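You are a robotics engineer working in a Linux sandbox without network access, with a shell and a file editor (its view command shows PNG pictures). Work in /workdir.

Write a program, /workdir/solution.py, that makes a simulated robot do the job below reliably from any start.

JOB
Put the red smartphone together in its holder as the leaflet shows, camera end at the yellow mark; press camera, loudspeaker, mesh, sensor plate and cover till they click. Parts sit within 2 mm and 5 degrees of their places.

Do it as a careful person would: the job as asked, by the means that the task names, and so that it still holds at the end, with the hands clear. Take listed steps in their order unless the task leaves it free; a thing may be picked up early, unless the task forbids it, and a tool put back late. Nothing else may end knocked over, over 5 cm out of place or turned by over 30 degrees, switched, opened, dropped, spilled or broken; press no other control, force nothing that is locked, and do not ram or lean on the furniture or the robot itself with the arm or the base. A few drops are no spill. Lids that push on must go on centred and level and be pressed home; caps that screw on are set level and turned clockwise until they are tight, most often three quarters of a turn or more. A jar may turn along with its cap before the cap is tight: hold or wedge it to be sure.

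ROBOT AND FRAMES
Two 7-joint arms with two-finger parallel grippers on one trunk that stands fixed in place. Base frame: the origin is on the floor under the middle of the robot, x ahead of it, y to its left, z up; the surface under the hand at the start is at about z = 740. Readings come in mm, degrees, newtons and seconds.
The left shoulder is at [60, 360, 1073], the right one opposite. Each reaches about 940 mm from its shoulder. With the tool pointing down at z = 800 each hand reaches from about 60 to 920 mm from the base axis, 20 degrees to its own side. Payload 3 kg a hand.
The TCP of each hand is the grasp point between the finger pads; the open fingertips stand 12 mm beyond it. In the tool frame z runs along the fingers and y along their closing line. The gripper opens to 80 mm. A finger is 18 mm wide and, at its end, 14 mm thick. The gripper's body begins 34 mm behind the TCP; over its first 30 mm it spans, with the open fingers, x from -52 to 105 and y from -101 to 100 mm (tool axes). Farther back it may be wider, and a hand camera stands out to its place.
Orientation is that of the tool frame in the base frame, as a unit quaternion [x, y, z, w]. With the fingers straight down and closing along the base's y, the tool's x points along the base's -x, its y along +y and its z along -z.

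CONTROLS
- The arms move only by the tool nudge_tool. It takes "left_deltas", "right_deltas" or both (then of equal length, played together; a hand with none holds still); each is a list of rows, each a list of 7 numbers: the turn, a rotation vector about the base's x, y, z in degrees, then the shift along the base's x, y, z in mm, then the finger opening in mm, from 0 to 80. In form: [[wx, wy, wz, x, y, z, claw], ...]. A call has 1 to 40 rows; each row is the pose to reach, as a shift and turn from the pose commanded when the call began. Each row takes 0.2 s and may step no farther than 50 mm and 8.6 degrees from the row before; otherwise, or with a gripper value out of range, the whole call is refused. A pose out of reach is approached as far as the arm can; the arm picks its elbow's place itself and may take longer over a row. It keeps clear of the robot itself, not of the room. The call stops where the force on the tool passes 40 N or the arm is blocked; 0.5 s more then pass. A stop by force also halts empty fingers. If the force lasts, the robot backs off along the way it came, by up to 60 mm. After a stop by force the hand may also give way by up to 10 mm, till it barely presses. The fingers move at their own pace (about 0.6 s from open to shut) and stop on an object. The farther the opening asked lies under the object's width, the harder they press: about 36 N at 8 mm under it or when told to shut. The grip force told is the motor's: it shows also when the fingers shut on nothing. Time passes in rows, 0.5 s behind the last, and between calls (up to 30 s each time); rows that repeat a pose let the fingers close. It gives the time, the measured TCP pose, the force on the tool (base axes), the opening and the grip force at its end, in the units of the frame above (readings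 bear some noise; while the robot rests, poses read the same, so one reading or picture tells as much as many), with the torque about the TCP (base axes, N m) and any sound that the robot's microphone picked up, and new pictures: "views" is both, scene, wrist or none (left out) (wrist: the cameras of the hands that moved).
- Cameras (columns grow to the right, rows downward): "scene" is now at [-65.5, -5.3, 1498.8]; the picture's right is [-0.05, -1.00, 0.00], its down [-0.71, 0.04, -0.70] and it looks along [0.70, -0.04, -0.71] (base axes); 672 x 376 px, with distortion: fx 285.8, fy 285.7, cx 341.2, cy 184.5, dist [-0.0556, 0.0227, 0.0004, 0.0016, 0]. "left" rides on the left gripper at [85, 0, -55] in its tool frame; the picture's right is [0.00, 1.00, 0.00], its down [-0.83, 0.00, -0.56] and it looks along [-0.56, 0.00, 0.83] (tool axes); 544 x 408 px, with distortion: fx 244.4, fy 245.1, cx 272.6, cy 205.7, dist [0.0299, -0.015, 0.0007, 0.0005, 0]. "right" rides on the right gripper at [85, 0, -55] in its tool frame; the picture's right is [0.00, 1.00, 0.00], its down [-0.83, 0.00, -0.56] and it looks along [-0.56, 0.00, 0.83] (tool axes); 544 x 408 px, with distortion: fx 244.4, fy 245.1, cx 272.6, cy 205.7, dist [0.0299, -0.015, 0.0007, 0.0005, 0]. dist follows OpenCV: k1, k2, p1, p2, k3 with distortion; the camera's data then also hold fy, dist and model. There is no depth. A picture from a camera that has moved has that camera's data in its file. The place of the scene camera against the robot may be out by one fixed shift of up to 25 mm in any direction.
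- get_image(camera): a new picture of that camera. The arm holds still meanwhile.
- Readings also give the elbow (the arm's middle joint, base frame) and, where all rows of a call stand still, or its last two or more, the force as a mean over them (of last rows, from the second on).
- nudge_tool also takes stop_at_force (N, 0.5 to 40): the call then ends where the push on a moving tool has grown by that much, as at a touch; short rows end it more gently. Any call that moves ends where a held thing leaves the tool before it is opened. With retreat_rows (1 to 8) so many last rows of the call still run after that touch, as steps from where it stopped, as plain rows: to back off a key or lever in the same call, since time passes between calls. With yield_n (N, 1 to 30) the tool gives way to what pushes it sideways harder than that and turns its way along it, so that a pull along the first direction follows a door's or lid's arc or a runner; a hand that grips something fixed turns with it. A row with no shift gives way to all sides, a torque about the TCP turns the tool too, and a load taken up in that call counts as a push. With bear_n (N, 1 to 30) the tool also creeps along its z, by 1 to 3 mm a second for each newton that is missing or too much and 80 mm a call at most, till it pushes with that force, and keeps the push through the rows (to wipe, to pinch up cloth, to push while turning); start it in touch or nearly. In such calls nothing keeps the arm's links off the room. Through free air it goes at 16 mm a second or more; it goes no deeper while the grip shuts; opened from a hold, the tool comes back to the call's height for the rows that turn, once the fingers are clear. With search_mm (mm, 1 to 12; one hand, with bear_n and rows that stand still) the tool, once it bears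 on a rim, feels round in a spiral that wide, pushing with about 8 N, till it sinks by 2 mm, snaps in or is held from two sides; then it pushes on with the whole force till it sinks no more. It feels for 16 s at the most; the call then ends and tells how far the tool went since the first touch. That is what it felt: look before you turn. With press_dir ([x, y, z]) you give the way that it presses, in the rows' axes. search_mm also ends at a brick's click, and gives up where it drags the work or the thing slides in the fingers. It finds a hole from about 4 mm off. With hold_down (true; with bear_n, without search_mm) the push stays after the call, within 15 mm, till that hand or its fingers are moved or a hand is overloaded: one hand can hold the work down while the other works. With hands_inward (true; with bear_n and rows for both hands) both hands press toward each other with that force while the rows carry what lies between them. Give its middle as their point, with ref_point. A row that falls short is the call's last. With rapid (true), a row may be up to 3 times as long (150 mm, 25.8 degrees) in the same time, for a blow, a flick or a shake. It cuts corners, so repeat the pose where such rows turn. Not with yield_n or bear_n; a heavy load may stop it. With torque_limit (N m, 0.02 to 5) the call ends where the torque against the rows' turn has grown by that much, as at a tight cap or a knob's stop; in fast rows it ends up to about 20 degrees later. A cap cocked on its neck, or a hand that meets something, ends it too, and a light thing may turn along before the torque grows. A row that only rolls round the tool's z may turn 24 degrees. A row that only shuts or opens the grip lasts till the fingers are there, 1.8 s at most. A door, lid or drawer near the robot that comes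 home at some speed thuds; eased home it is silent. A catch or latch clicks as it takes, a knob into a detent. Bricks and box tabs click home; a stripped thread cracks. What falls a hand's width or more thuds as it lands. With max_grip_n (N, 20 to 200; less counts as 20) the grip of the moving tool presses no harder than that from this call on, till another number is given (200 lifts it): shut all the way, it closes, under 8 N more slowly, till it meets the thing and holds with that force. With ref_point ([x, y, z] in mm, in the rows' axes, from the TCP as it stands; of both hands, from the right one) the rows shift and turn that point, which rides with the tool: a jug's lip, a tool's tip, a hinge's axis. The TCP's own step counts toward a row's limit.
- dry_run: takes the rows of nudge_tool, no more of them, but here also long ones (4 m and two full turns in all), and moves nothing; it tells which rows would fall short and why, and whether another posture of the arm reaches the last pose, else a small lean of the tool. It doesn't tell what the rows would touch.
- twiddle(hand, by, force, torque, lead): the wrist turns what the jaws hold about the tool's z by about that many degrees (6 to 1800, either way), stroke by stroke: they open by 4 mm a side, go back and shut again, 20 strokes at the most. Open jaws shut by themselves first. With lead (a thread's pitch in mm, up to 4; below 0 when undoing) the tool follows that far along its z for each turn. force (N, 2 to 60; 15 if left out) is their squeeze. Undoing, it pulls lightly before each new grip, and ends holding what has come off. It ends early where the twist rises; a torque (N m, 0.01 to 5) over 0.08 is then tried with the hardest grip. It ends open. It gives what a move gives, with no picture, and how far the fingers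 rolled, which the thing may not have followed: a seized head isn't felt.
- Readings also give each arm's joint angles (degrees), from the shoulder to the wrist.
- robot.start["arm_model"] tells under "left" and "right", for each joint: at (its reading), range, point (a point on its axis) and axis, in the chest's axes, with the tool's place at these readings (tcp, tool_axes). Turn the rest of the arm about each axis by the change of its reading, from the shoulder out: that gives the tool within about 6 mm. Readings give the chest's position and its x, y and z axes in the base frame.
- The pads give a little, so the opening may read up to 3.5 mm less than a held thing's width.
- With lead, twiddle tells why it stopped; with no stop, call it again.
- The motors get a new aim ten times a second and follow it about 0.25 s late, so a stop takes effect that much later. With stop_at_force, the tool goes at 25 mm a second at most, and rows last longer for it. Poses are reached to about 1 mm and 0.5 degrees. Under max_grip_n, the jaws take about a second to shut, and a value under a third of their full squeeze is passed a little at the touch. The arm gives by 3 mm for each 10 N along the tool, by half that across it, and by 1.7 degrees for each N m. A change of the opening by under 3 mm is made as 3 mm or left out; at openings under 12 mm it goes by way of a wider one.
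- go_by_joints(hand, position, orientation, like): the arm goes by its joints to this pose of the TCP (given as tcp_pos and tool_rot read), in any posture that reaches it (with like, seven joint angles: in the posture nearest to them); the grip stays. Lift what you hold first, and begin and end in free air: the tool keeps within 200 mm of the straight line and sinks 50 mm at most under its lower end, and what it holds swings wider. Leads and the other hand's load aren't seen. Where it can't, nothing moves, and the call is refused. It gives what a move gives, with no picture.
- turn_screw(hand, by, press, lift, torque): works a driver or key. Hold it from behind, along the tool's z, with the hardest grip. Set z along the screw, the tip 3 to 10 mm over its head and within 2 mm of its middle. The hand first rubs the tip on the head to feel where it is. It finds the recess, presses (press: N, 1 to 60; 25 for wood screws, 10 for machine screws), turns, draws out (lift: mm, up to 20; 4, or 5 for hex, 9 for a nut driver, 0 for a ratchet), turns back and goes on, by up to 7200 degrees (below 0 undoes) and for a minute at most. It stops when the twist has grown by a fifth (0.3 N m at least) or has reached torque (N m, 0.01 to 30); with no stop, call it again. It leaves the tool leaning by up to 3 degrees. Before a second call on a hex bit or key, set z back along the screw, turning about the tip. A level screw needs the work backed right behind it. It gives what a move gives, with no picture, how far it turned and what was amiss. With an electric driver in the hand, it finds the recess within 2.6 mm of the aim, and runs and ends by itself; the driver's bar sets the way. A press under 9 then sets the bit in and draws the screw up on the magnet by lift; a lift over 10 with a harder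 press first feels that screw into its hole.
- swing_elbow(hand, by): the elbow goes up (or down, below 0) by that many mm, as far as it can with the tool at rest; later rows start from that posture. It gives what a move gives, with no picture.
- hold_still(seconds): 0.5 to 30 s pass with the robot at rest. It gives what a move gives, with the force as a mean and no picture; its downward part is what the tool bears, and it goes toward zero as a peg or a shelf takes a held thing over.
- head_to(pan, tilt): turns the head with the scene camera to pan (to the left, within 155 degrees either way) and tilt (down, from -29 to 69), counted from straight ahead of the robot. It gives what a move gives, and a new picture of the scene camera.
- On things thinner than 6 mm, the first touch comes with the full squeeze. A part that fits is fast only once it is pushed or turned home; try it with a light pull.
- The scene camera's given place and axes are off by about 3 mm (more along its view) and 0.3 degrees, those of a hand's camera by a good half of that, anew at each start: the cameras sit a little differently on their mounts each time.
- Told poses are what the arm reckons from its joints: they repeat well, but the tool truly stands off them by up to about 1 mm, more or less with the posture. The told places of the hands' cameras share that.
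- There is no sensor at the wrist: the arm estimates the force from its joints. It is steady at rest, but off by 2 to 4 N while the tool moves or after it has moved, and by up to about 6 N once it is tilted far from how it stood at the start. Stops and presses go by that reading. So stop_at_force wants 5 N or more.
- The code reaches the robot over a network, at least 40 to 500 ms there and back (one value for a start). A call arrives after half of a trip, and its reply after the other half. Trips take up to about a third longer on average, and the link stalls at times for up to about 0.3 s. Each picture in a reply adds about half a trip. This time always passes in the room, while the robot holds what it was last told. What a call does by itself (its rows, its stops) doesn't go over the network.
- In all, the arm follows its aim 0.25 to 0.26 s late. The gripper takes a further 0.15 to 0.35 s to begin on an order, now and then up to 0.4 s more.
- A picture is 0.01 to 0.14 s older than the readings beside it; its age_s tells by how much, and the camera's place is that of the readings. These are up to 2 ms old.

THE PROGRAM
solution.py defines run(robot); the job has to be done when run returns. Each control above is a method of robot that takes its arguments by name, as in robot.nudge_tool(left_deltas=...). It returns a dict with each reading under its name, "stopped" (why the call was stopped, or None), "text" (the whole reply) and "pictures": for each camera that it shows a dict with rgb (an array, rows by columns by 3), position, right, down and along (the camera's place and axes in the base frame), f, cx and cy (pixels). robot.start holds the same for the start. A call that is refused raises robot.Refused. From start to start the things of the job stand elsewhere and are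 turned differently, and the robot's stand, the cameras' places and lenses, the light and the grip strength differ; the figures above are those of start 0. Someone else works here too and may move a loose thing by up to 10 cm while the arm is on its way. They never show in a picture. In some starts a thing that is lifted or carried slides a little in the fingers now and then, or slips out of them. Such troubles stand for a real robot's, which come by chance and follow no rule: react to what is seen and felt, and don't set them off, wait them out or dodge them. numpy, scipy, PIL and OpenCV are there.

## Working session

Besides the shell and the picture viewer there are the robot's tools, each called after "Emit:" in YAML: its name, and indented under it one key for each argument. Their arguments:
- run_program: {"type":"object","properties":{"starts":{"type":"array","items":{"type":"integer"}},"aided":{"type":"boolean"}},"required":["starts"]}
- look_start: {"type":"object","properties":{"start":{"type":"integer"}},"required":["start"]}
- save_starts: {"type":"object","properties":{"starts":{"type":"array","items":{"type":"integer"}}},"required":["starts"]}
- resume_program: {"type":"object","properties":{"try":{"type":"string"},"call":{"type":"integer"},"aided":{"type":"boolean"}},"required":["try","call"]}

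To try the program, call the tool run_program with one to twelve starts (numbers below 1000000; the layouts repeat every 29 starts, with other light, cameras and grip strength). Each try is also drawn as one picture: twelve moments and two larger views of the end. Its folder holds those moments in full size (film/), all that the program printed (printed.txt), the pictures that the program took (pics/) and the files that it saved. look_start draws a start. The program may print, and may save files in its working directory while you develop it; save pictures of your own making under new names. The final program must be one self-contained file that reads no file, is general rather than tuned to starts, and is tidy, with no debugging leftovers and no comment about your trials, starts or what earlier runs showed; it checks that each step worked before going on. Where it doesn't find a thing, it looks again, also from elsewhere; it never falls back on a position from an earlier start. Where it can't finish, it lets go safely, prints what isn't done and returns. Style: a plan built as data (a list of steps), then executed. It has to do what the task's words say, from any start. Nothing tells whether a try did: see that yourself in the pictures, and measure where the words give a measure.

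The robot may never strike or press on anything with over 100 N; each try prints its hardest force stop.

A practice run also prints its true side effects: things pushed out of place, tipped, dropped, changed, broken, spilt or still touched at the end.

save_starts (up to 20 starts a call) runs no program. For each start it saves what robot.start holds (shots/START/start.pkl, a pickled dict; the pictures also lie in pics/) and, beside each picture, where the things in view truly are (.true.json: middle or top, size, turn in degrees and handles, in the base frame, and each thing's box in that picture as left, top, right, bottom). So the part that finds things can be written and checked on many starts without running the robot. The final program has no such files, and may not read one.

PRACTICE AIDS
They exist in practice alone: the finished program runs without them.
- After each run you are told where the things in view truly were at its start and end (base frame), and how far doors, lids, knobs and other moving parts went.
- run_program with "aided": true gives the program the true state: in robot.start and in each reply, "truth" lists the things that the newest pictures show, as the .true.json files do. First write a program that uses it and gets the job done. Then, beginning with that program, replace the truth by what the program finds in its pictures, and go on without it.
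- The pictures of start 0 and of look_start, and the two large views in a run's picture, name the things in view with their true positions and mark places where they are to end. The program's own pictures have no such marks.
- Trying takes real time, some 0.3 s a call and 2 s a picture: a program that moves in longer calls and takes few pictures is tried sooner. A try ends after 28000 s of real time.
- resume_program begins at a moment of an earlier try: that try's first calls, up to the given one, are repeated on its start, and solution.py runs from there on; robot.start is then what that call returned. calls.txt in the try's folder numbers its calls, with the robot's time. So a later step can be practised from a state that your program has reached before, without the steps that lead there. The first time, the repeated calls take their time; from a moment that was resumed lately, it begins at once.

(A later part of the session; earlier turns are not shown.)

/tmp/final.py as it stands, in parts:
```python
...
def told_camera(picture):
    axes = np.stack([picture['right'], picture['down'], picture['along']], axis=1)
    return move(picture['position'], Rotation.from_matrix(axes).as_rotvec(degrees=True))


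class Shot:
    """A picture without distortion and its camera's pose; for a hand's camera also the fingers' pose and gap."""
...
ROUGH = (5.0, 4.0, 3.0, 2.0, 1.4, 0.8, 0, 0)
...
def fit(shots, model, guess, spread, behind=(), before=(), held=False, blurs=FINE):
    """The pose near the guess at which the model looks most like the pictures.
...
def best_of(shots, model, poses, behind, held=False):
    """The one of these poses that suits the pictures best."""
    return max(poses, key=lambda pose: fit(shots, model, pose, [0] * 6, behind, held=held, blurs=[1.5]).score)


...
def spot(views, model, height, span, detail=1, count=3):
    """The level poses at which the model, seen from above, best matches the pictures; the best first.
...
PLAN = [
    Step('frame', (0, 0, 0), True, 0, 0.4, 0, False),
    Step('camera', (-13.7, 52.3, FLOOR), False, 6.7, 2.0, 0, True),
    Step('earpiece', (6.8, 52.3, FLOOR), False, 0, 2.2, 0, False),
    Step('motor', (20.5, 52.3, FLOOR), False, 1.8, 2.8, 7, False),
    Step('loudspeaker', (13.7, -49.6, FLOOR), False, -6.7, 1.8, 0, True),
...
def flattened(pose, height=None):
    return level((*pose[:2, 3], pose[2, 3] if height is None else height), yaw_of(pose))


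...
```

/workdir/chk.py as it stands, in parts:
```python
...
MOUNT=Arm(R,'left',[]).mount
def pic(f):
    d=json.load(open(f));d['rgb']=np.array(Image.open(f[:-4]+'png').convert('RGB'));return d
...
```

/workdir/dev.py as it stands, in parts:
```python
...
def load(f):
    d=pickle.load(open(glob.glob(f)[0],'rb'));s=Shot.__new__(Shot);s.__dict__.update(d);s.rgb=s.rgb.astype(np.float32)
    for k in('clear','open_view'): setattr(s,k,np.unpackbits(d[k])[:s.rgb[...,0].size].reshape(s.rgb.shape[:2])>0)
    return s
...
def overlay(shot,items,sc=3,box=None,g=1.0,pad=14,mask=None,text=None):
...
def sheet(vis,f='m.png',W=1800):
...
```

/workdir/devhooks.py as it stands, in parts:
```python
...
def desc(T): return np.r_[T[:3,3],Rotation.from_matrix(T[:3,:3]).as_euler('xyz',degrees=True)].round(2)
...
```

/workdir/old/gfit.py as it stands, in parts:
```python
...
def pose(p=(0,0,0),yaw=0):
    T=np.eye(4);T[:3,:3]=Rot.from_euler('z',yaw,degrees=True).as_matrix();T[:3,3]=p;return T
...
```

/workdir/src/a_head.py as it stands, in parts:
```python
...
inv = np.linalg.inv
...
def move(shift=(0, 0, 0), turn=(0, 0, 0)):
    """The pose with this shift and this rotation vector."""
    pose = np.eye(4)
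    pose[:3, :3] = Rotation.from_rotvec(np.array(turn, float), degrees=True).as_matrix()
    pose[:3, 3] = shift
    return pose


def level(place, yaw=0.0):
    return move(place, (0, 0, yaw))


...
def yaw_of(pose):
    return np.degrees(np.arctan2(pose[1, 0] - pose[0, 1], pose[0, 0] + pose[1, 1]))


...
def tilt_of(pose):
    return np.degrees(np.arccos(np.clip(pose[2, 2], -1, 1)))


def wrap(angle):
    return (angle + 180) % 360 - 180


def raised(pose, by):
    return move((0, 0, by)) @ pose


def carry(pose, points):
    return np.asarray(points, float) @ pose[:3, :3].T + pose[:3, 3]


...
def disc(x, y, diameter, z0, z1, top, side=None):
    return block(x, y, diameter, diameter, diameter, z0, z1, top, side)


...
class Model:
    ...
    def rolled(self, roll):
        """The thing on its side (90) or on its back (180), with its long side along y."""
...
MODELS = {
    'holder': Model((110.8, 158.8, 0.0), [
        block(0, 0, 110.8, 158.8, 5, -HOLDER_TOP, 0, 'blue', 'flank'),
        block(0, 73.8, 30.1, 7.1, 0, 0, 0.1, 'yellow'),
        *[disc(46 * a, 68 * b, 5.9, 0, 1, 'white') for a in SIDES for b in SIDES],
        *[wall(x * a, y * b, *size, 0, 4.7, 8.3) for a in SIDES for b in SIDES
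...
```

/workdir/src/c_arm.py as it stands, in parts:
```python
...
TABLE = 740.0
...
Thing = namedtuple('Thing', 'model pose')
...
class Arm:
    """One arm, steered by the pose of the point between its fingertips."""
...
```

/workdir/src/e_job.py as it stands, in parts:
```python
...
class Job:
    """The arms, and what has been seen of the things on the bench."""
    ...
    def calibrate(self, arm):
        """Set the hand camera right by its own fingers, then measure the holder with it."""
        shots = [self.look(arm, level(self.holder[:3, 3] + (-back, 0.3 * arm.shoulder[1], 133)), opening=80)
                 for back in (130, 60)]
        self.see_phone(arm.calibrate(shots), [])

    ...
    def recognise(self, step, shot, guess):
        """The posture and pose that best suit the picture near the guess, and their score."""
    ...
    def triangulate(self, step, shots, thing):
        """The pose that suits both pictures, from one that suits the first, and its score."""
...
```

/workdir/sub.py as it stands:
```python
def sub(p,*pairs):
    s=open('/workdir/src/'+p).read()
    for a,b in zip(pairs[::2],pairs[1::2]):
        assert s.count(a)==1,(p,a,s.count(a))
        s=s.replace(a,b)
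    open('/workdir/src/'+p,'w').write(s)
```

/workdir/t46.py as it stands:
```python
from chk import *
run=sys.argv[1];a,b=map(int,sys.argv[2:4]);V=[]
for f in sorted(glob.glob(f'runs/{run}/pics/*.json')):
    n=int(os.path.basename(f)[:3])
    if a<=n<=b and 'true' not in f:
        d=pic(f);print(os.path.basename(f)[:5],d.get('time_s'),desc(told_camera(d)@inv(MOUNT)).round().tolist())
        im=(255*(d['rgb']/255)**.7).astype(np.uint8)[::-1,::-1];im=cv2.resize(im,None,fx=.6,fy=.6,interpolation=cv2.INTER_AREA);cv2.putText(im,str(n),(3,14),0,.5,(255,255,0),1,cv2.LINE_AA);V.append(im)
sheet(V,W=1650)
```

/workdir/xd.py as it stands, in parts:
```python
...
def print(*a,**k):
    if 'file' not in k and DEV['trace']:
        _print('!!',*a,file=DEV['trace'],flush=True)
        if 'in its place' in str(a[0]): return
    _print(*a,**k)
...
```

```bash
cd /workdir && python chk.py 046; grep -n "symmetric" src/*.py; sed -n '/^MODELS/,/^}/p' src/a_head.py | grep -n -A6 "'motor'\|'earpiece'\|'mesh'"
```

```text
offsets mm/deg: ['camera', 'earpiece', 'motor', 'loudspeaker', 'mesh', 'port board', 'sensor plate', 'battery']
046_start172 6 0.3/2 0.4/1 0.4/1 0.5/0 0.3/1 0.1/0 0.2/1 0.3/0
046_start173 6 0.0/0 0.4/0 0.7/1 0.3/0 0.2/0 0.2/0 0.5/0 0.0/0
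046_start174 6 0.3/0 0.1/0 0.3/0 0.4/0 0.1/1 0.5/1 0.3/0 0.1/0
046_start175 6 0.4/0 0.1/0 0.8/0 0.2/1 0.2/0 0.1/0 0.2/0 0.1/0
046_start176 6 0.2/0 0.0/0 0.4/0 0.2/0 0.1/0 0.4/0 0.1/0 0.1/0
046_start177 6 0.4/3 0.2/0 0.6/2 0.6/1 0.3/0 0.2/0 0.1/0 0.2/0
046_start178 6 0.3/0 0.2/0 0.4/1 0.3/0 0.0/0 0.2/0 0.7/1 0.1/0
046_start179 6 0.3/1 0.5/0 0.3/1 0.5/1 0.2/1 0.2/0 0.1/1 0.1/0
046_start180 6 0.3/0 0.3/0 0.4/1 0.4/0 0.1/0 0.0/0 0.1/0 0.3/0
046_start181 6 0.3/1 0.4/0 0.3/1 0.3/1 0.1/0 0.3/0 0.3/0 0.3/0
046_start182 6 0.3/1 0.4/1 0.3/1 0.5/0 0.0/1 0.2/1 0.1/0 0.1/0
046_start183 6 0.4/1 0.5/1 0.7/3 0.4/0 0.2/0 0.1/1 0.1/1 0.1/0
src/a_head.py:123:    def __init__(self, size, blocks, symmetric=False, glossy=False):
src/a_head.py:124:        self.size, self.symmetric = np.array(size, float), symmetric
src/a_head.py:144:        other = Model(size, sorted(blocks, key=lambda block: block[1][1][:, 2].max()), self.symmetric and roll == 180)
src/b2_spot.py:26:    for yaw in range(0, 180 if model.symmetric else 360, 10 // detail):
src/e_job.py:267:                for start, flip in product(starts, (0,) if model.symmetric else (0, 180)):
src/e_job.py:276:        """The part; of a symmetric one's two poses, the one that is turned more like its seat."""
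src/e_job.py:277:        backward = model.symmetric and abs(wrap(yaw_of(pose) - yaw_of(self.holder))) > 100
src/e_job.py:342:            if other is not model or (flip and not model.symmetric):
23:    'earpiece': Model((11.4, 12.8, 5.0), [
24-        block(0, 0, 11.4, 12.8, 1, 0, 5, 'silver', 'flank'),
25-        block(0, 0, 2.9, 8.9, 1.2, 5, 5, 'soot')], True),
26:    'motor': Model((10.4, 12.8, 5.0), [
27-        block(0, 0, 10.4, 12.8, 3.3, 0, 5, 'gold', 'flank'),
28-        disc(0, 0, 7.2, 5, 5, 'brass'), disc(0, 0, 5.8, 5, 5, 'gold')], True),
29-    'loudspeaker': Model((24.0, 18.2, 4.0), [
30-        block(0, 0, 23.9, 18.1, 3.4, 0, 4, 'slate', 'black'),
31-        block(0, -4.15, 19, 4.4, 0, 4, 4, 'soot'),
32-        *[block(0, -4.15 + 3.85 * a, 17.9, 0.9, 0, 4, 4.3, None, 'black') for a in SIDES],
--
35:    'mesh': Model((20.0, 5.8, 3.0), [
36-        block(0, 0, 20, 5.8, 1.35, 0, 3, 'black', 'soot'),
37-        *[block(2.38 * k, 0, 1.4, 2.6, 0, 3, 3, 'grey') for k in range(-3, 4)]], True),
38-    'port board': Model((24.6, 18.2, 4.0), [
39-        block(0, 0, 24.6, 18.2, 3.2, 0, 1.1, 'moss', 'moss'),
40-        block(0, 5.43, 22.2, 7.25, 0, 1.1, 3.8, 'green', 'moss'),
41-        block(-6.36, -5.2, 6.1, 7.3, 0.8, 1.1, 3.9, 'black', 'soot'),
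```

View /workdir/m.png

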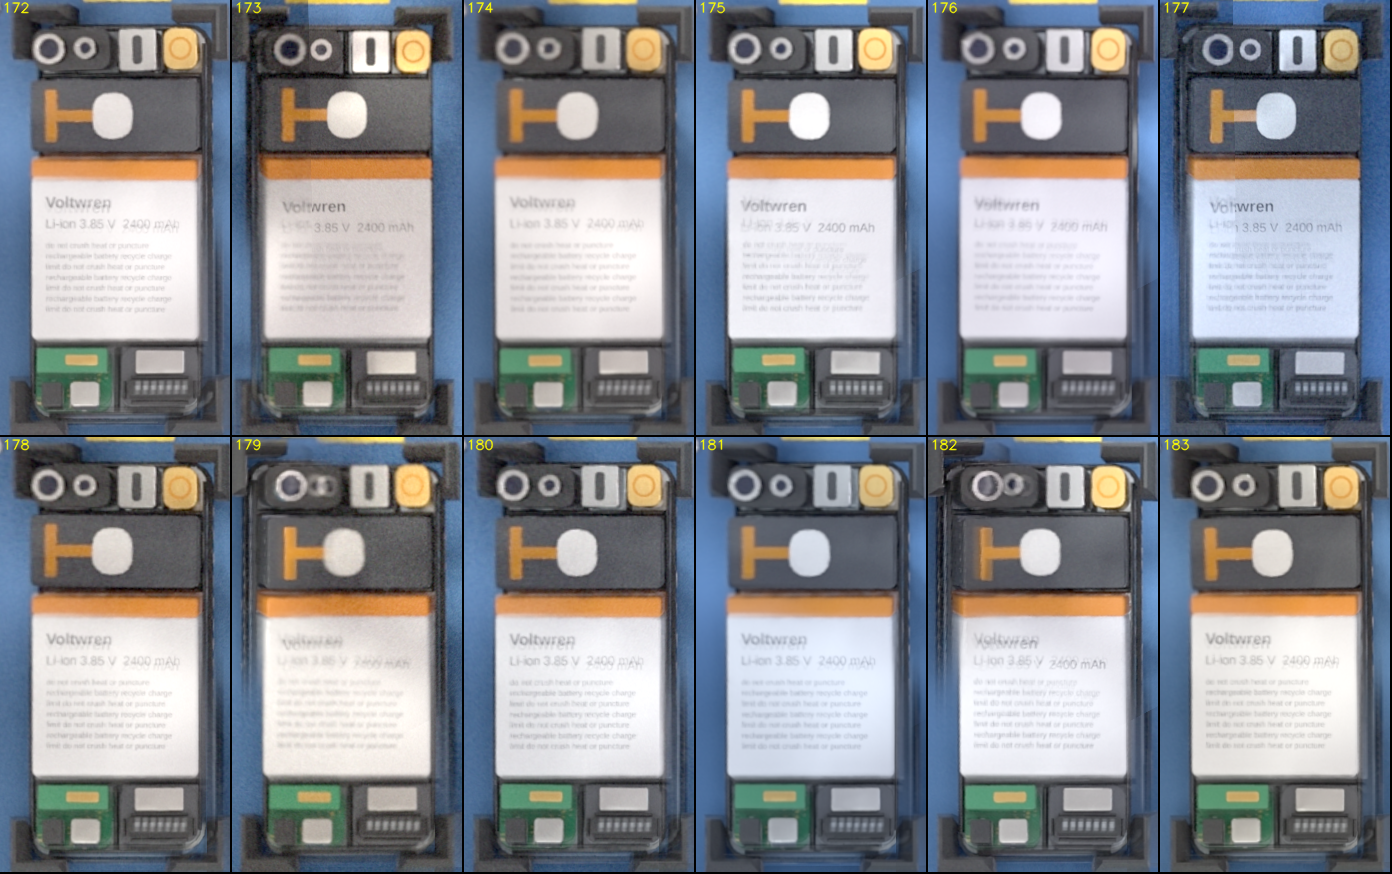

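```bash
cd /workdir && python t46.py 046_start179 100 165
```

```text
101_l None [799.0, 12.0, 766.0, 4.0, -10.0, -91.0]
109_l None [793.0, -46.0, 781.0, 14.0, -2.0, -90.0]
110_l None [799.0, 13.0, 772.0, 8.0, 0.0, -90.0]
111_l None [603.0, -187.0, 793.0, -0.0, -5.0, -97.0]
112_l None [604.0, -187.0, 768.0, -0.0, -5.0, -97.0]
120_r None [604.0, -189.0, 750.0, -0.0, 30.0, -97.0]
129_r None [623.0, 78.0, 772.0, 0.0, -5.0, 90.0]
130_r None [619.0, -70.0, 886.0, 0.0, 0.0, -0.0]
131_r None [618.0, -210.0, 885.0, 0.0, 0.0, -0.0]
132_r None [748.0, -210.0, 885.0, 0.0, 0.0, -0.0]
133_r None [749.0, -70.0, 885.0, 0.0, 0.0, -0.0]
136_l None [618.0, 110.0, 885.0, -0.0, 0.0, 0.0]
137_l None [618.0, 250.0, 885.0, -0.0, 0.0, 0.0]
138_l None [748.0, 250.0, 885.0, -0.0, 0.0, 0.0]
139_l None [748.0, 110.0, 886.0, -0.0, 0.0, 0.0]
140_l None [620.0, -40.0, 775.0, 0.0, -5.0, -90.0]
142_l None [619.0, -37.0, 779.0, -0.0, -5.0, -88.0]
143_l None [839.0, 38.0, 793.0, -6.0, -14.0, 1.0]
144_l None [717.0, 247.0, 771.0, -0.0, -0.0, 0.0]
146_l None [706.0, -48.0, 786.0, -0.0, -5.0, -90.0]
147_l None [763.0, -10.0, 786.0, -0.0, -5.0, -90.0]
150_r None [772.0, 50.0, 784.0, -7.0, -2.0, 90.0]
151_r None [866.0, -217.0, 783.0, 2.0, -9.0, -0.0]
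152_r None [795.0, 56.0, 787.0, -12.0, -7.0, 91.0]
154_r None [678.0, -10.0, 853.0, 0.0, -15.0, -0.0]
155_r None [678.0, -150.0, 854.0, 0.0, -15.0, -0.0]
156_r None [808.0, -151.0, 853.0, 0.0, -15.0, -0.0]
157_r None [808.0, -10.0, 853.0, 0.0, -15.0, -0.0]
160_l None [678.0, 49.0, 852.0, -0.0, -15.0, 0.0]
161_l None [677.0, 189.0, 853.0, -0.0, -15.0, 0.0]
162_l None [807.0, 189.0, 853.0, -0.0, -15.0, 0.0]
163_l None [807.0, 49.0, 853.0, -0.0, -15.0, 0.0]
```

View /workdir/m.png

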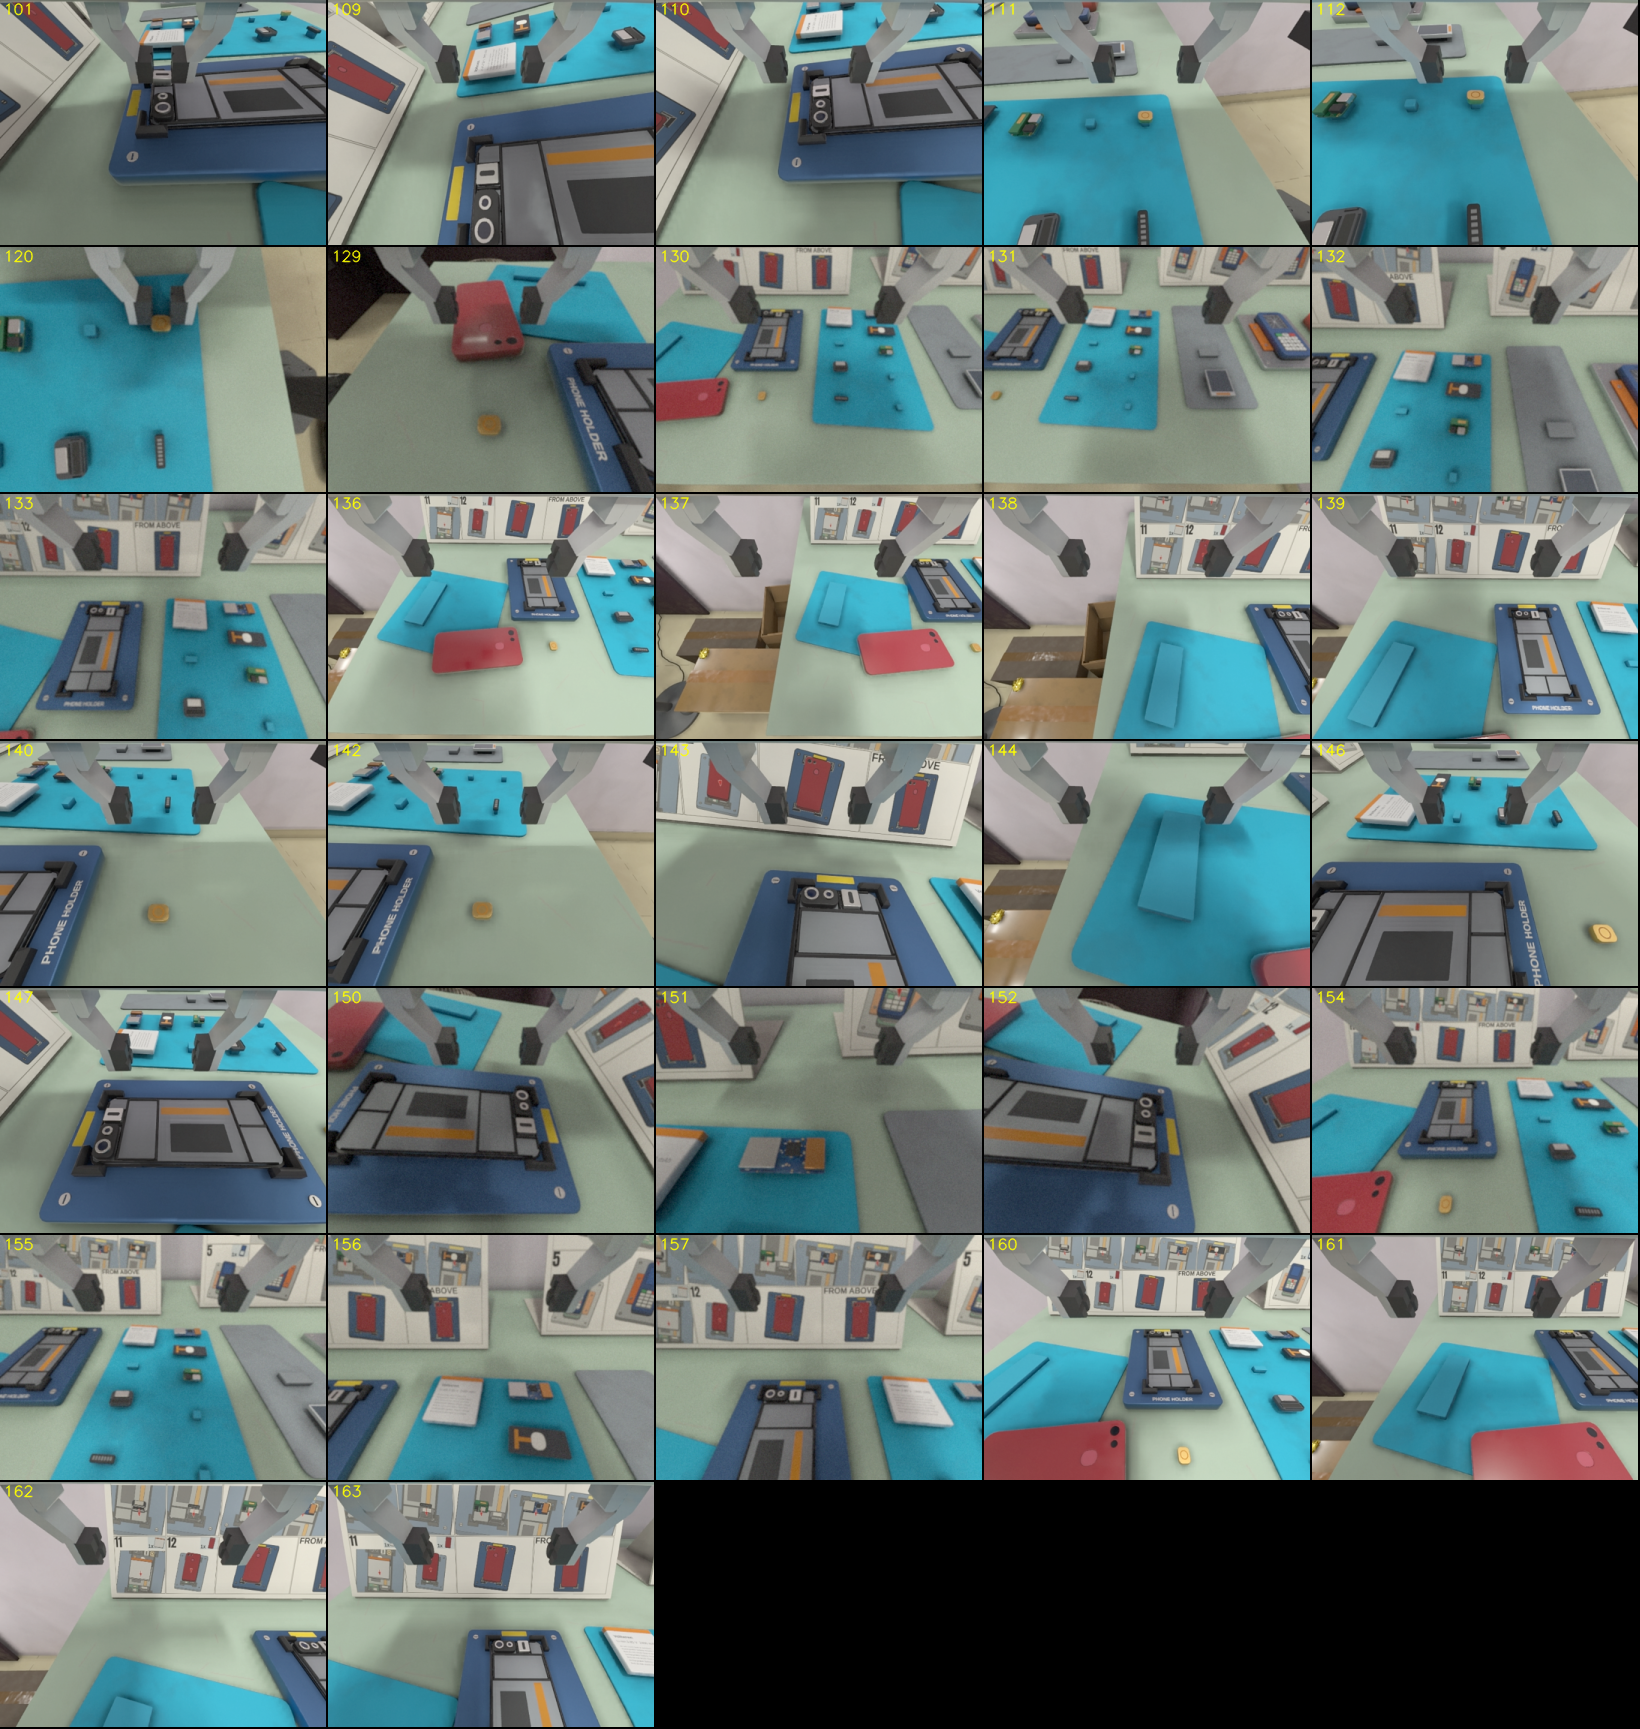

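```bash
cd /workdir && python t46.py 046_start179 163 215 | tr '\n' ';' | sed 's/None//g; s/\.0//g'; echo; sed -n 1,22p src/a_head.py >/dev/null; grep -n "COLOURS" -A12 src/a_head.py | head -30; sed -n 118,150p src/a_head.py; cat > t50.py <<'E'
from chk import *
import sys,time
def sh(run,n,gap):
    f=glob.glob(f'runs/{run}/pics/{n:03d}_*.json')[0];d=pic(f);cam=told_camera(d)
    return Shot(d,cam,cam@inv(MOUNT),gap)
run='046_start179';m=MODELS['motor'];V=[]
a,b=sh(run,111,43),sh(run,112,43)
for s in (a,b):
    r=fit([s],m,level((604,-184,750),-97),[3,3,0,4,4,8],blurs=ROUGH);print(desc(r.pose),r.score);V.append(overlay(s,[(m,r.pose)],sc=6))
r=fit([a,b],m,r.pose,[2,2,2,8,8,5]);print('both',desc(r.pose),r.score);V+=[overlay(s,[(m,r.pose)],sc=6) for s in (a,b)]
for n in (129,140,142):
    s=sh(run,n,43)
    L=spot([(s,np.array([620,10.]))],m,741,60,detail=2,count=2)
    for l in L[:1]:
        r=fit([s],m,l.pose,[3,3,3,6,6,8],blurs=ROUGH);print(n,desc(l.pose),round(l.score,2),desc(r.pose),round(r.score,2));V.append(overlay(s,[(m,r.pose)],sc=5));V.append(overlay(s,[(m,r.pose)],sc=5)*0+overlay(s,[(m,raised(r.pose,0))],sc=5))
        V.pop()
sheet(V,W=1650)
E
python t50.py
```

```text
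163_l  [807, 49, 853, -0, -15, 0];166_r  [626, 77, 771, 0, 0, 90];168_l  [655, 5, 775, -0, 25, -112];171_r  [627, 77, 772, 0, -0, 90];172_r  [679, 60, 767, 0, -0, 90];174_r  [623, 74, 774, -0, -0, 88];175_r  [735, 116, 790, -5, -8, 90];176_r  [741, 53, 782, -0, -0, 90];179_l  [841, 38, 795, -3, -15, 1];180_l  [707, -44, 791, -0, -10, -90];181_l  [684, -39, 791, -0, -10, -90];184_r  [624, 77, 781, 0, 0, 93];185_r  [718, 16, 781, 0, 0, -48];186_r  [628, 21, 768, 0, 0, -48];190_r  [624, 14, 744, -0, 0, 89];192_r  [800, -2, 767, -9, 1, 90];197_r  [793, 57, 783, -17, -4, 90];198_r  [801, -2, 773, -9, 0, 90];199_r  [671, -52, 774, 0, 0, 90];200_r  [672, -98, 767, 0, 0, 90];204_r  [673, -98, 751, 0, 0, 89];207_r  [678, -74, 773, 0, 1, 89];210_r  [672, -52, 778, -0, -0, 89];211_r  [680, -99, 768, -0, -0, 89];215_r  [681, -105, 744, -0, -0, -1];
76:COLOURS = {
77-    'black': (24, 25, 28), 'soot': (16, 17, 20), 'slate': (36, 37, 42), 'grey': (90, 88, 95),
78-    'silver': (135, 132, 136), 'white': (160, 157, 162), 'glass': (25, 26, 38),
79-    'orange': (120, 72, 40), 'gold': (150, 115, 62), 'brass': (115, 78, 35),
80-    'green': (32, 70, 50), 'moss': (20, 42, 32), 'navy': (22, 32, 55), 'blue': (30, 46, 80),
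81-    'yellow': (150, 128, 42), 'red': (100, 30, 38), 'rose': (112, 45, 58), 'flank': (50, 55, 60),
82-    'ink': (112, 110, 113), 'print': (141, 138, 143)}
83-
84-
85-def outline(x, y, width, length, radius, z):
86-    """Corners of a level rectangle with rounded corners."""
87-    radius = min(radius, width / 2 - 1e-3, length / 2 - 1e-3)
88-    arc = np.radians([0, 22.5, 45, 67.5, 90] if radius > 0 else [45])


class Model:
    """A thing's size (width, length, height), its patches, lowest first, and boxes round its blocks."""

    def __init__(self, size, blocks, symmetric=False, glossy=False):
        self.size, self.symmetric = np.array(size, float), symmetric
        self.tint = np.eye(3, dtype=np.float32) - 0.27 * glossy    # takes most of the brightness out of a colour
        self.patches = [(colour, np.array(corners, float)) for block in blocks for colour, corners in block]
        heights = np.vstack([corners for _, corners in self.patches])[:, 2]
        self.foot, self.top = heights.min(), heights.max()
        self.blocks, self.boxes = blocks, [box_round(block) for block in blocks]
        self.small = self.size[:2].min() < 30       # it may roll over when it falls
        self.roll, self.upright, self.markings = 0, np.eye(4), []

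    @cache
    def rolled(self, roll):
        """The thing on its side (90) or on its back (180), with its long side along y."""
        turn = move(turn=(0, roll, 0)) @ level((0, 0, 0), 90 * (self.size[0] > self.size[1]))
        size = np.abs(turn[:3, :3] @ self.size)
        upright = raised(turn @ move((0, 0, -self.size[2] / 2)), size[2] / 2)
        blocks = []
        for patches in self.blocks:
            if np.ptp(np.array(patches[0][1])[:, 2]) > 0:
                body = carry(upright, patches[0][1])
                blocks.append([(patches[0][0], body), (patches[-1][0], body[body[:, 2] > body[:, 2].max() - 0.4])])
        other = Model(size, sorted(blocks, key=lambda block: block[1][1][:, 2].max()), self.symmetric and roll == 180)
        other.roll, other.upright = roll, upright
        # What stands out from its face is seen from one side only, with the colours of top and flank swapped.
        other.markings = [(colour, carry(upright, corners)) for patches in self.blocks[1:] if roll == 90
                          for (colour, _), (_, corners) in zip(reversed(patches), patches)]
        return other

[ 604.75 -181.71  750.      0.17   -1.25  -97.12] 0.8514296767132725
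[ 604.14 -180.8   750.69    2.97   29.62  -94.1 ] 0.3949613709189349
both [ 603.86 -185.26  746.85    6.99   27.63  -86.87] 0.4231326309407982
129 [622.  15. 741.   0.   0.  85.] 0.35 [623.37  14.06 745.24 -11.03  -0.37  84.66] -0.15
140 [622.5  19.  741.    0.    0.   85. ] 0.65 [622.7   19.61 743.62  -4.44   5.74  89.89] 0.0
142 [623.  19. 741.   0.   0.  90.] 0.65 [622.33  20.96 746.35  -0.37  -3.    89.66] -0.25
```

View /workdir/m.png

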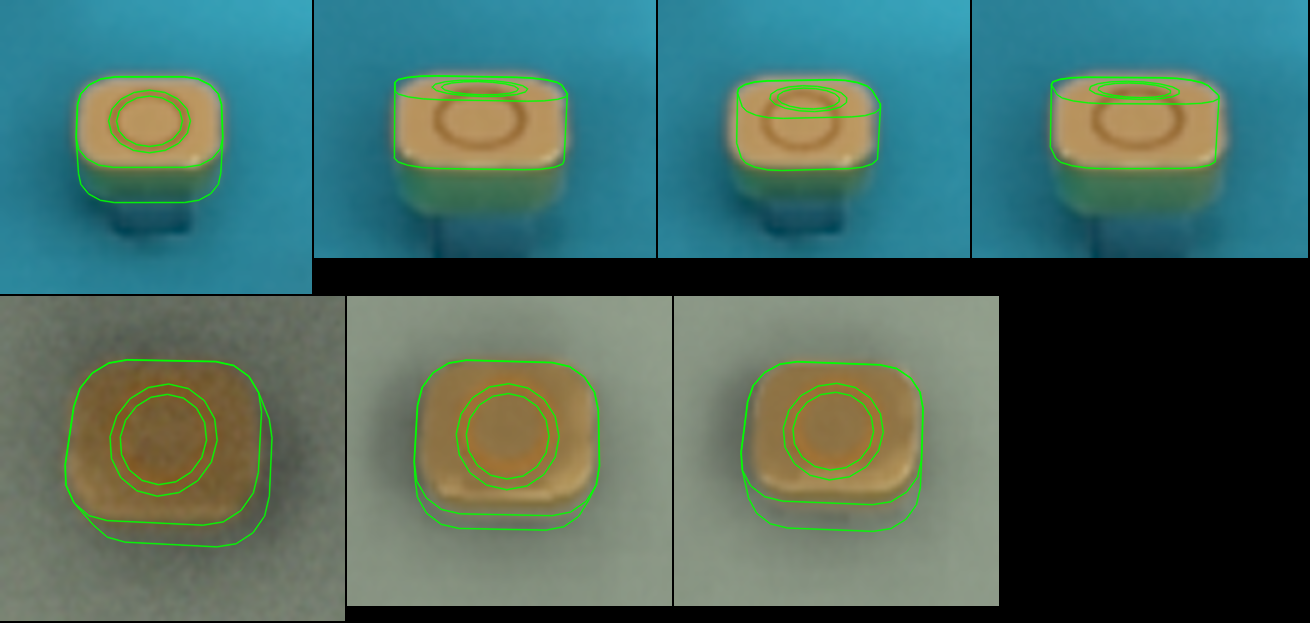

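```bash
cd /workdir && grep -n "glossy" src/*.py | cut -c1-150; cat src/b2_spot.py | sed -n 1,60p; cat > t51.py <<'E'
from dev import *
import re,copy
def pose6(a):
    T=np.eye(4);T[:3,3]=a[:3];T[:3,:3]=Rotation.from_euler('xyz',a[3:],degrees=True).as_matrix();return T
def arr(l): return np.array(re.findall(r'\[([^\]]*)\]',l)[0].split(),float)
def pairs(name):
  for f in sorted(glob.glob('runs/03[3-9]*/trace.txt')+glob.glob('runs/04*/trace.txt')):
    part='';S=[];H=None;ab=None
    for l in open(f):
        if '=====' in l: part=l.split('=====')[1].split('real')[0].strip()
        if '   phone' in l: H=pose6(arr(l))
        if part!=name: continue
        if '[s' in l: S.append(l)
        if '   above' in l and '[' in l: ab=(S[-1],l)
        if '   both 0' in l and ab and '([' in S[-1]:
            n=[re.findall(r'\[s(\d+)\]',x)[0] for x in (ab[0],S[-1])];t=eval(S[-1].split(']',1)[1])
            if all(glob.glob(f'{f[:-10]}/s{k}_*') for k in n): yield f[5:-10],n,pose6(arr(ab[1])),pose6(arr(l)),float(l.split('lift')[0].split()[-1]),t,H
if __name__=='__main__':
  m=MODELS['motor'];R=[]
  ms=[]
  for g in (0,0.2,0.27):
    x=copy.copy(m);x.tint=np.eye(3,dtype=np.float32)-g;ms.append(x)
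  for run,n,A,B,sc,t,H in pairs('motor'):
    if t[2]>30: continue
    ss=[load(f'runs/{run}/s{k}_*') for k in n];row=[]
    over=(np.abs(carry(inv(H),B[:3,3])[:2])<(70,110)).all()
    beh=[(MODELS['holder'],H)]+[(MODELS[s.part],H@move(s.seat)) for s in PLAN[:3]] if over else []
    for x in ms:
        a=fit(ss[:1],x,flattened(B),[3,3,0,4,4,8],beh,blurs=ROUGH)
        top=carry(a.pose,(0,0,5));ray=top-ss[0].camera[:3,3]
        dep=[move(ray/ray[2]*(h-a.pose[2,3]))@a.pose for h in np.arange(TABLE,TABLE+28,1.5)]
        r=fit(ss,x,best_of(ss[1:],x,dep,beh),[2,2,2,8,8,5],beh)
        e=carry(r.pose,(0,0,2.5))-t[0];row.append([a.score,r.score,np.hypot(*e[:2]),r.pose[2,3]-t[3][0],abs(tilt_of(r.pose)-t[2]),abs(wrap(2*(yaw_of(r.pose)-t[1]))/2),over,t[3][0]])
    R.append(row)
    if min(r[1] for r in row)<0.5 or max(r[4] for r in row)>7: print(run[:3]+run[9:],n[0],int(over),int(t[3][0]),t[2],*[np.array(r[:6]).round(1) for r in row])
  R=np.array(R,float);print(len(R))
  for nm,k in (('stand',(R[:,0,6]==0)&(R[:,0,7]>747)),('ground',(R[:,0,6]==0)&(R[:,0,7]<=747)),('phone',R[:,0,6]==1)):
    print(nm,k.sum())
    for j in range(len(ms)): print('  mean',R[k,j,:6].mean(0),'min sc',R[k,j,:2].min(0),'p90',np.percentile(np.abs(R[k,j,2:6]),90,axis=0))
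E
python t51.py | sed 's/  */ /g'
```

```text
src/a_head.py:123:    def __init__(self, size, blocks, symmetric=False, glossy=False):
src/a_head.py:125:        self.tint = np.eye(3, dtype=np.float32) - 0.27 * glossy    # takes most of the brightness out of a colour
src/a_head.py:225:        block(0, 31.7, 10.8, 14, 4.6, 9.8, 9.8, 'rose')], glossy=True),

Lead = namedtuple('Lead', 'pose score shot')


def spot(views, model, height, span, detail=1, count=3):
    """The level poses at which the model, seen from above, best matches the pictures; the best first.

    Each view is a shot and the place round which to search it, as far as span.
    """
    scale = detail * min(1.0, 15 / np.sqrt(model.size[0] * model.size[1]) + 0.1)
    margin = max(4.0, 3 / scale)
    half = int((np.hypot(*model.size[:2]) / 2 + margin) * scale) + 2
    size = fft.next_fast_len(2 * int(span * scale + half), real=True)
    images, seen, to_base = map(np.array, zip(*(
        shot.from_above((*centre[:2], height + model.size[2]), size, scale) for shot, centre in views)))
    images = np.moveaxis(images, 3, 0) * seen
    colours, power, seen = (fft.rfft2(field.astype(np.float32)) for field in (images, (images ** 2).sum(axis=0), seen))

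    def mask(kernel):
        return fft.rfft2(kernel.astype(np.float32), (size, size)).conj()[..., None, :, :]

    def sums(spectrum):
        return fft.irfft2(spectrum, (size, size))[..., :size - 2 * half, :size - 2 * half]

    best, best_yaw = np.zeros((2, len(views), size - 2 * half, size - 2 * half), np.float32)
    for yaw in range(0, 180 if model.symmetric else 360, 10 // detail):
        view = np.array([[scale, 0, 0, half], [0, -scale, 0, half], [0, 0, 0, 1]]) @ level((0, 0, 0), yaw)
        shares, rest = draw(project_faces(view, model), (0, 0, 2 * half + 1, 2 * half + 1), 0.8)
        window = grown((rest < 0.5).astype(np.uint8), int(margin * scale))
        drawn = sum(np.multiply.outer(COLOURS[name], share) for name, share in shares.items())
        # Within the window the picture is taken as gain * drawn + rest * ground, with any colour for the ground.
        whole = mask(window)
        area, total = np.maximum(sums(seen * whole), 1), sums(power * whole)
        ground, ground_area = sums(colours * mask(window * rest)), np.maximum(sums(seen * mask(window * rest ** 2)), 1)
        shared = sums(seen * mask(window * rest * drawn))
        match = sums((colours * mask(window * drawn)).sum(axis=0)) - (shared * ground).sum(axis=0) / ground_area
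        strength = sums(seen * mask(window * (drawn ** 2).sum(axis=0))) - (shared ** 2).sum(axis=0) / ground_area
        gain = np.clip(match / np.maximum(strength, 1), 0.7, 2.2)
        misfit = total - (ground ** 2).sum(axis=0) / ground_area - 2 * gain * match + gain ** 2 * strength
        contrast = total - (sums(colours * whole) ** 2).sum(axis=0) / area
        in_view = np.clip(2.5 * area / int(window.sum()) - 1.5, 0, 1)
        score = in_view * (contrast - misfit) / (np.abs(contrast) + GRAIN * area)
        best_yaw[score > best] = yaw
        best = np.maximum(best, score)
    found = []
    for ((shot, _), scores, yaws, plane), _ in product(zip(views, best, best_yaw, to_base), range(count)):
        row, column = map(int, np.unravel_index(scores.argmax(), scores.shape))
        place = (plane @ (column + half, row + half, 1))[:2]
        found.append(Lead(level((*place, height), yaws[row, column]), float(scores[row, column]), shot))
        cv2.circle(scores, (column, row), half, 0, -1)
    return sorted(found, key=lambda lead: -lead.score)


def difference(one, other):
    """A change of colour counts fully; one of brightness, which may be a shadow's, counts little."""
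    lights = [rgb.mean(axis=2) + 20 for rgb in (one, other)]
    hue = np.linalg.norm(one / lights[0][..., None] - other / lights[1][..., None], axis=2)
    return np.minimum(hue + 0.3 * np.abs(np.log(lights[0] / lights[1])), 0.5)


033102 044 1 755 15 [ 0.6 0.5 0.3 -0. 1.8 1. ] [ 0.5 0.4 0.3 -0.1 2.7 0.3] [ 0.6 0.5 0.4 -0.7 7.6 0.4]
033107 040 0 750 0 [0.7 0.5 1.1 0.5 0.9 0.4] [0.8 0.6 1.1 0.5 1. 0.1] [0.9 0.7 1.1 0.5 1. 0.1]
034100 042 1 755 12 [0.5 0.4 0.5 1.8 1.9 0.5] [0.4 0.4 0.4 1.9 1.7 0.9] [0.4 0.4 0.3 1.9 1.8 1.5]
037143 076 0 740 0 [0.3 0.5 0.6 1.1 4.4 4.2] [0.6 0.6 0.5 0.9 3.6 2.9] [0.7 0.7 0.5 0.9 4.2 3.1]
040143 051 0 740 0 [0.1 0.4 0.7 1.4 7.8 1.1] [0.5 0.6 0.9 1.2 4.5 0.9] [0.6 0.7 0.9 1. 4.7 0.9]
040152 162 0 740 0 [0.1 0.5 1.9 0.5 4.3 0. ] [0.6 0.6 1.7 0.4 4.6 0.1] [0.7 0.7 1.7 0.2 5.1 0.3]
041144 050 1 755 0 [ 0.7 0.5 1.9 -1.2 2.2 0.3] [ 0.7 0.5 1.9 -1.3 2.5 1.1] [ 0.7 0.6 1.9 -1.4 3.8 1.7]
94
stand 29
 mean [0.76 0.75 0.59 0.18 2.37 0.63] min sc [0.67 0.5 ] p90 [0.88 0.92 4.18 1.16]
 mean [0.84 0.82 0.59 0.14 3.04 0.77] min sc [0.8 0.63] p90 [0.94 0.87 4.9 1.49]
 mean [0.86 0.83 0.59 0.09 3.32 0.81] min sc [0.82 0.67] p90 [0.98 0.86 5.21 1.52]
ground 15
 mean [0.57 0.68 0.75 0.17 3.03 0.98] min sc [0.08 0.37] p90 [1.11 1.27 4.56 1.51]
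 mean [0.74 0.74 0.74 0.1 3.08 0.93] min sc [0.51 0.57] p90 [1.12 1.08 4.49 1.93]
 mean [0.79 0.78 0.74 0.04 3.61 1.02] min sc [0.64 0.68] p90 [1.14 0.92 4.76 2.13]
phone 50
 mean [0.74 0.65 0.82 0.48 1.36 0.77] min sc [0.5 0.44] p90 [1.43 1.63 2.2 1.61]
 mean [0.7 0.64 0.82 0.48 1.4 0.65] min sc [0.42 0.39] p90 [1.41 1.65 2.54 1.33]
 mean [0.72 0.7 0.82 0.46 1.72 0.56] min sc [0.42 0.43] p90 [1.38 1.64 3.34 1.25]
```

```bash
cd /workdir && python - <<'E'
from sub import sub
sub('a_head.py',"symmetric=False, glossy=False):","symmetric=False, gloss=0.0):",
"np.eye(3, dtype=np.float32) - 0.27 * glossy    # takes most of the brightness out of a colour","np.eye(3, dtype=np.float32) - gloss / 3     # a glossy thing is told by its hue, not its brightness",
"'rose')], glossy=True),","'rose')], gloss=0.81),",
"disc(0, 0, 5.8, 5, 5, 'gold')], True),","disc(0, 0, 5.8, 5, 5, 'gold')], True, gloss=0.6),",
"other.roll, other.upright = roll, upright","other.roll, other.upright, other.tint = roll, upright, self.tint")
E
cat > t52.py <<'E'
from chk import *
import t51
m=MODELS['motor']
def tint(g):
    for x in (m,m.rolled(90),m.rolled(180)): x.tint=np.eye(3,dtype=np.float32)-g
def sh(run,n,gap,mount=None):
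    f=glob.glob(f'runs/{run}/pics/{n:03d}_*.json')[0];d=pic(f);cam=told_camera(d);tips=cam@inv(MOUNT)
    return Shot(d,tips@(MOUNT if mount is None else mount),tips,gap)
run='046_start179';M={}
for side in('left','right'):
    ns=[int(os.path.basename(f)[:3]) for f in sorted(glob.glob(f'runs/{run}/pics/*_{side}.json')) if 'true' not in f]
    ns=[n for n in ns if n>0][:3];ss=[sh(run,n,80) for n in ns];ss=[s for s in ss if abs(s.tips[2,3]-885)<6][-2:]
    a=Arm(R,side,[]);a.mount=MOUNT;a.calibrate(ss);M[side]=a.mount
class Rb: start=_s if '_s' in dir() else R.start
j=Job(Rb);j.holder=level((748,20,752),-90);j.seated=set(PLAN[:3]);j.sightings={s:[] for s in PLAN};st=PLAN[3]
for g in (0,0.2):
    tint(g);j.upset=set();print('tint',g)
    a,b=sh(run,111,43,M['left']),sh(run,112,43,M['left'])
    sc,th=j.recognise(st,a,Thing(m,level((604,-184,750),-97)));print(' 111',round(sc,2),desc(th.pose))
    sc,th=j.triangulate(st,[a,b],th);print(' both',round(sc,2),desc(th.pose))
    j.upset={st}
    for n,p in ((129,(623,13)),(140,(623,13)),(142,(623,13)),(166,(623,13)),(171,(623,13)),(174,(623,13)),(184,(623,13)),(185,(623,13)),(143,(790,30)),(147,(765,45)),(150,(770,0)),(151,(811,-215)),(152,(800,0)),(175,(735,60)),(176,(741,0)),(179,(800,30)),(180,(707,15))):
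        side='left' if glob.glob(f'runs/{run}/pics/{n:03d}_left.json') else 'right'
        s=sh(run,n,43,M[side]);sc,th=j.recognise(st,s,Thing(m,level((*p,741 if p[0]==623 else 753),90)));print('  ',n,round(sc,2),th and (th.model.roll,desc(th.pose).round().tolist()))
print('upright minus on-its-back');D={0:[],0.2:[]}
for r,n,A,B,sc,t,H in t51.pairs('motor'):
    ss=[load(f'runs/{r}/s{k}_*') for k in n]
    if (np.abs(carry(inv(H),B[:3,3])[:2])<(70,110)).all() and t[2]<100: continue
    for g in D:
        tint(g);p=fit(ss,m,B,[2,2,2,8,8,5]);o=m.rolled(180)
        q=fit(ss,o,p.pose@level((0,0,0),90*(abs(o.size[0]-m.size[0])>.1)),[1,1,0,0,0,0],blurs=(0.8,0));D[g].append((p.score-q.score,t[2]))
for g in D: print(g,np.sort([d for d,t in D[g] if t<30]).round(3)[[0,1,2,3,5,10,20]],[(round(d,3),t) for d,t in D[g] if t>=30])
E
python t52.py | sed 's/  */ /g; s/\.0\([],]\)/\1/g'
```

```text
tint 0
 111 0.86 [ 603.88 -185.55 750.03 0.12 -2.57 -97.29]
 both 0.7 [ 602.84 -189.7 745.47 0.31 -5.45 -97.37]
 129 0.46 (90, [681, 62, 745, -16, -8, -18])
 140 0.23 (90, [662, 8, 755, -12, 22, -11])
 142 0.22 (90, [663, 7, 753, -12, 21, -10])
 166 0.43 (90, [681, 62, 744, -17, -8, -17])
 171 0.4 (90, [681, 63, 744, -17, -8, -19])
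 174 0.3 (90, [680, 63, 745, 15, 4, 149])
 184 0.42 (90, [677, 63, 745, 18, -6, 130])
 185 0.65 (0, [624, 16, 741, -1, -1, 90])
 143 0.49 (180, [816, 12, 751, -8, 17, -10])
 147 0.31 (180, [814, 16, 755, -17, 23, -16])
 150 0.23 (90, [798, 34, 750, 20, -20, 102])
 151 0.28 (90, [800, -215, 761, 8, -11, 1])
 152 0.21 (180, [826, 18, 736, 14, 17, 11])
 175 0 None
 176 0.02 (180, [796, -4, 757, 1, 2, 90])
 179 0.22 (180, [820, 10, 747, -9, 16, -10])
 180 0.11 (90, [711, 11, 750, -19, -6, -179])
tint 0.2
 111 0.86 [ 603.9 -185.56 750. 0.7 -2.77 -96.82]
 both 0.74 [ 602.87 -189.43 745.67 0.21 -5.36 -97.56]
 129 0.52 (180, [623, 15, 741, 3, -5, 90])
 140 0.52 (180, [622, 16, 742, 6, 2, 88])
 142 0.51 (180, [622, 16, 743, 2, -0, 89])
 166 0.61 (180, [624, 16, 740, -1, -4, 90])
 171 0.59 (180, [624, 16, 741, 1, -4, 90])
 174 0.55 (180, [623, 16, 741, 2, -4, 91])
 184 0.56 (180, [624, 15, 740, -3, -3, 90])
 185 0.63 (0, [625, 17, 743, -2, -2, 91])
 143 0.48 (180, [815, 13, 753, -8, 18, -9])
 147 0.37 (0, [809, 23, 764, -23, 24, -24])
 150 0.13 (180, [821, 13, 746, -7, -21, -173])
 151 0.47 (0, [820, -215, 742, 3, 6, 0])
 152 0.18 (0, [826, 19, 736, 15, 18, 12])
 175 0 None
 176 0 None
 179 0.29 (180, [824, 8, 744, -8, 15, -9])
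 180 0.46 (180, [716, 13, 762, -1, -30, 91])
upright minus on-its-back
0 [-0.03 -0.01 -0.01 -0.01 0. 0.01 0.03] []
0.2 [-0.02 -0.01 -0.01 -0.01 -0.01 -0. 0. ] []
```

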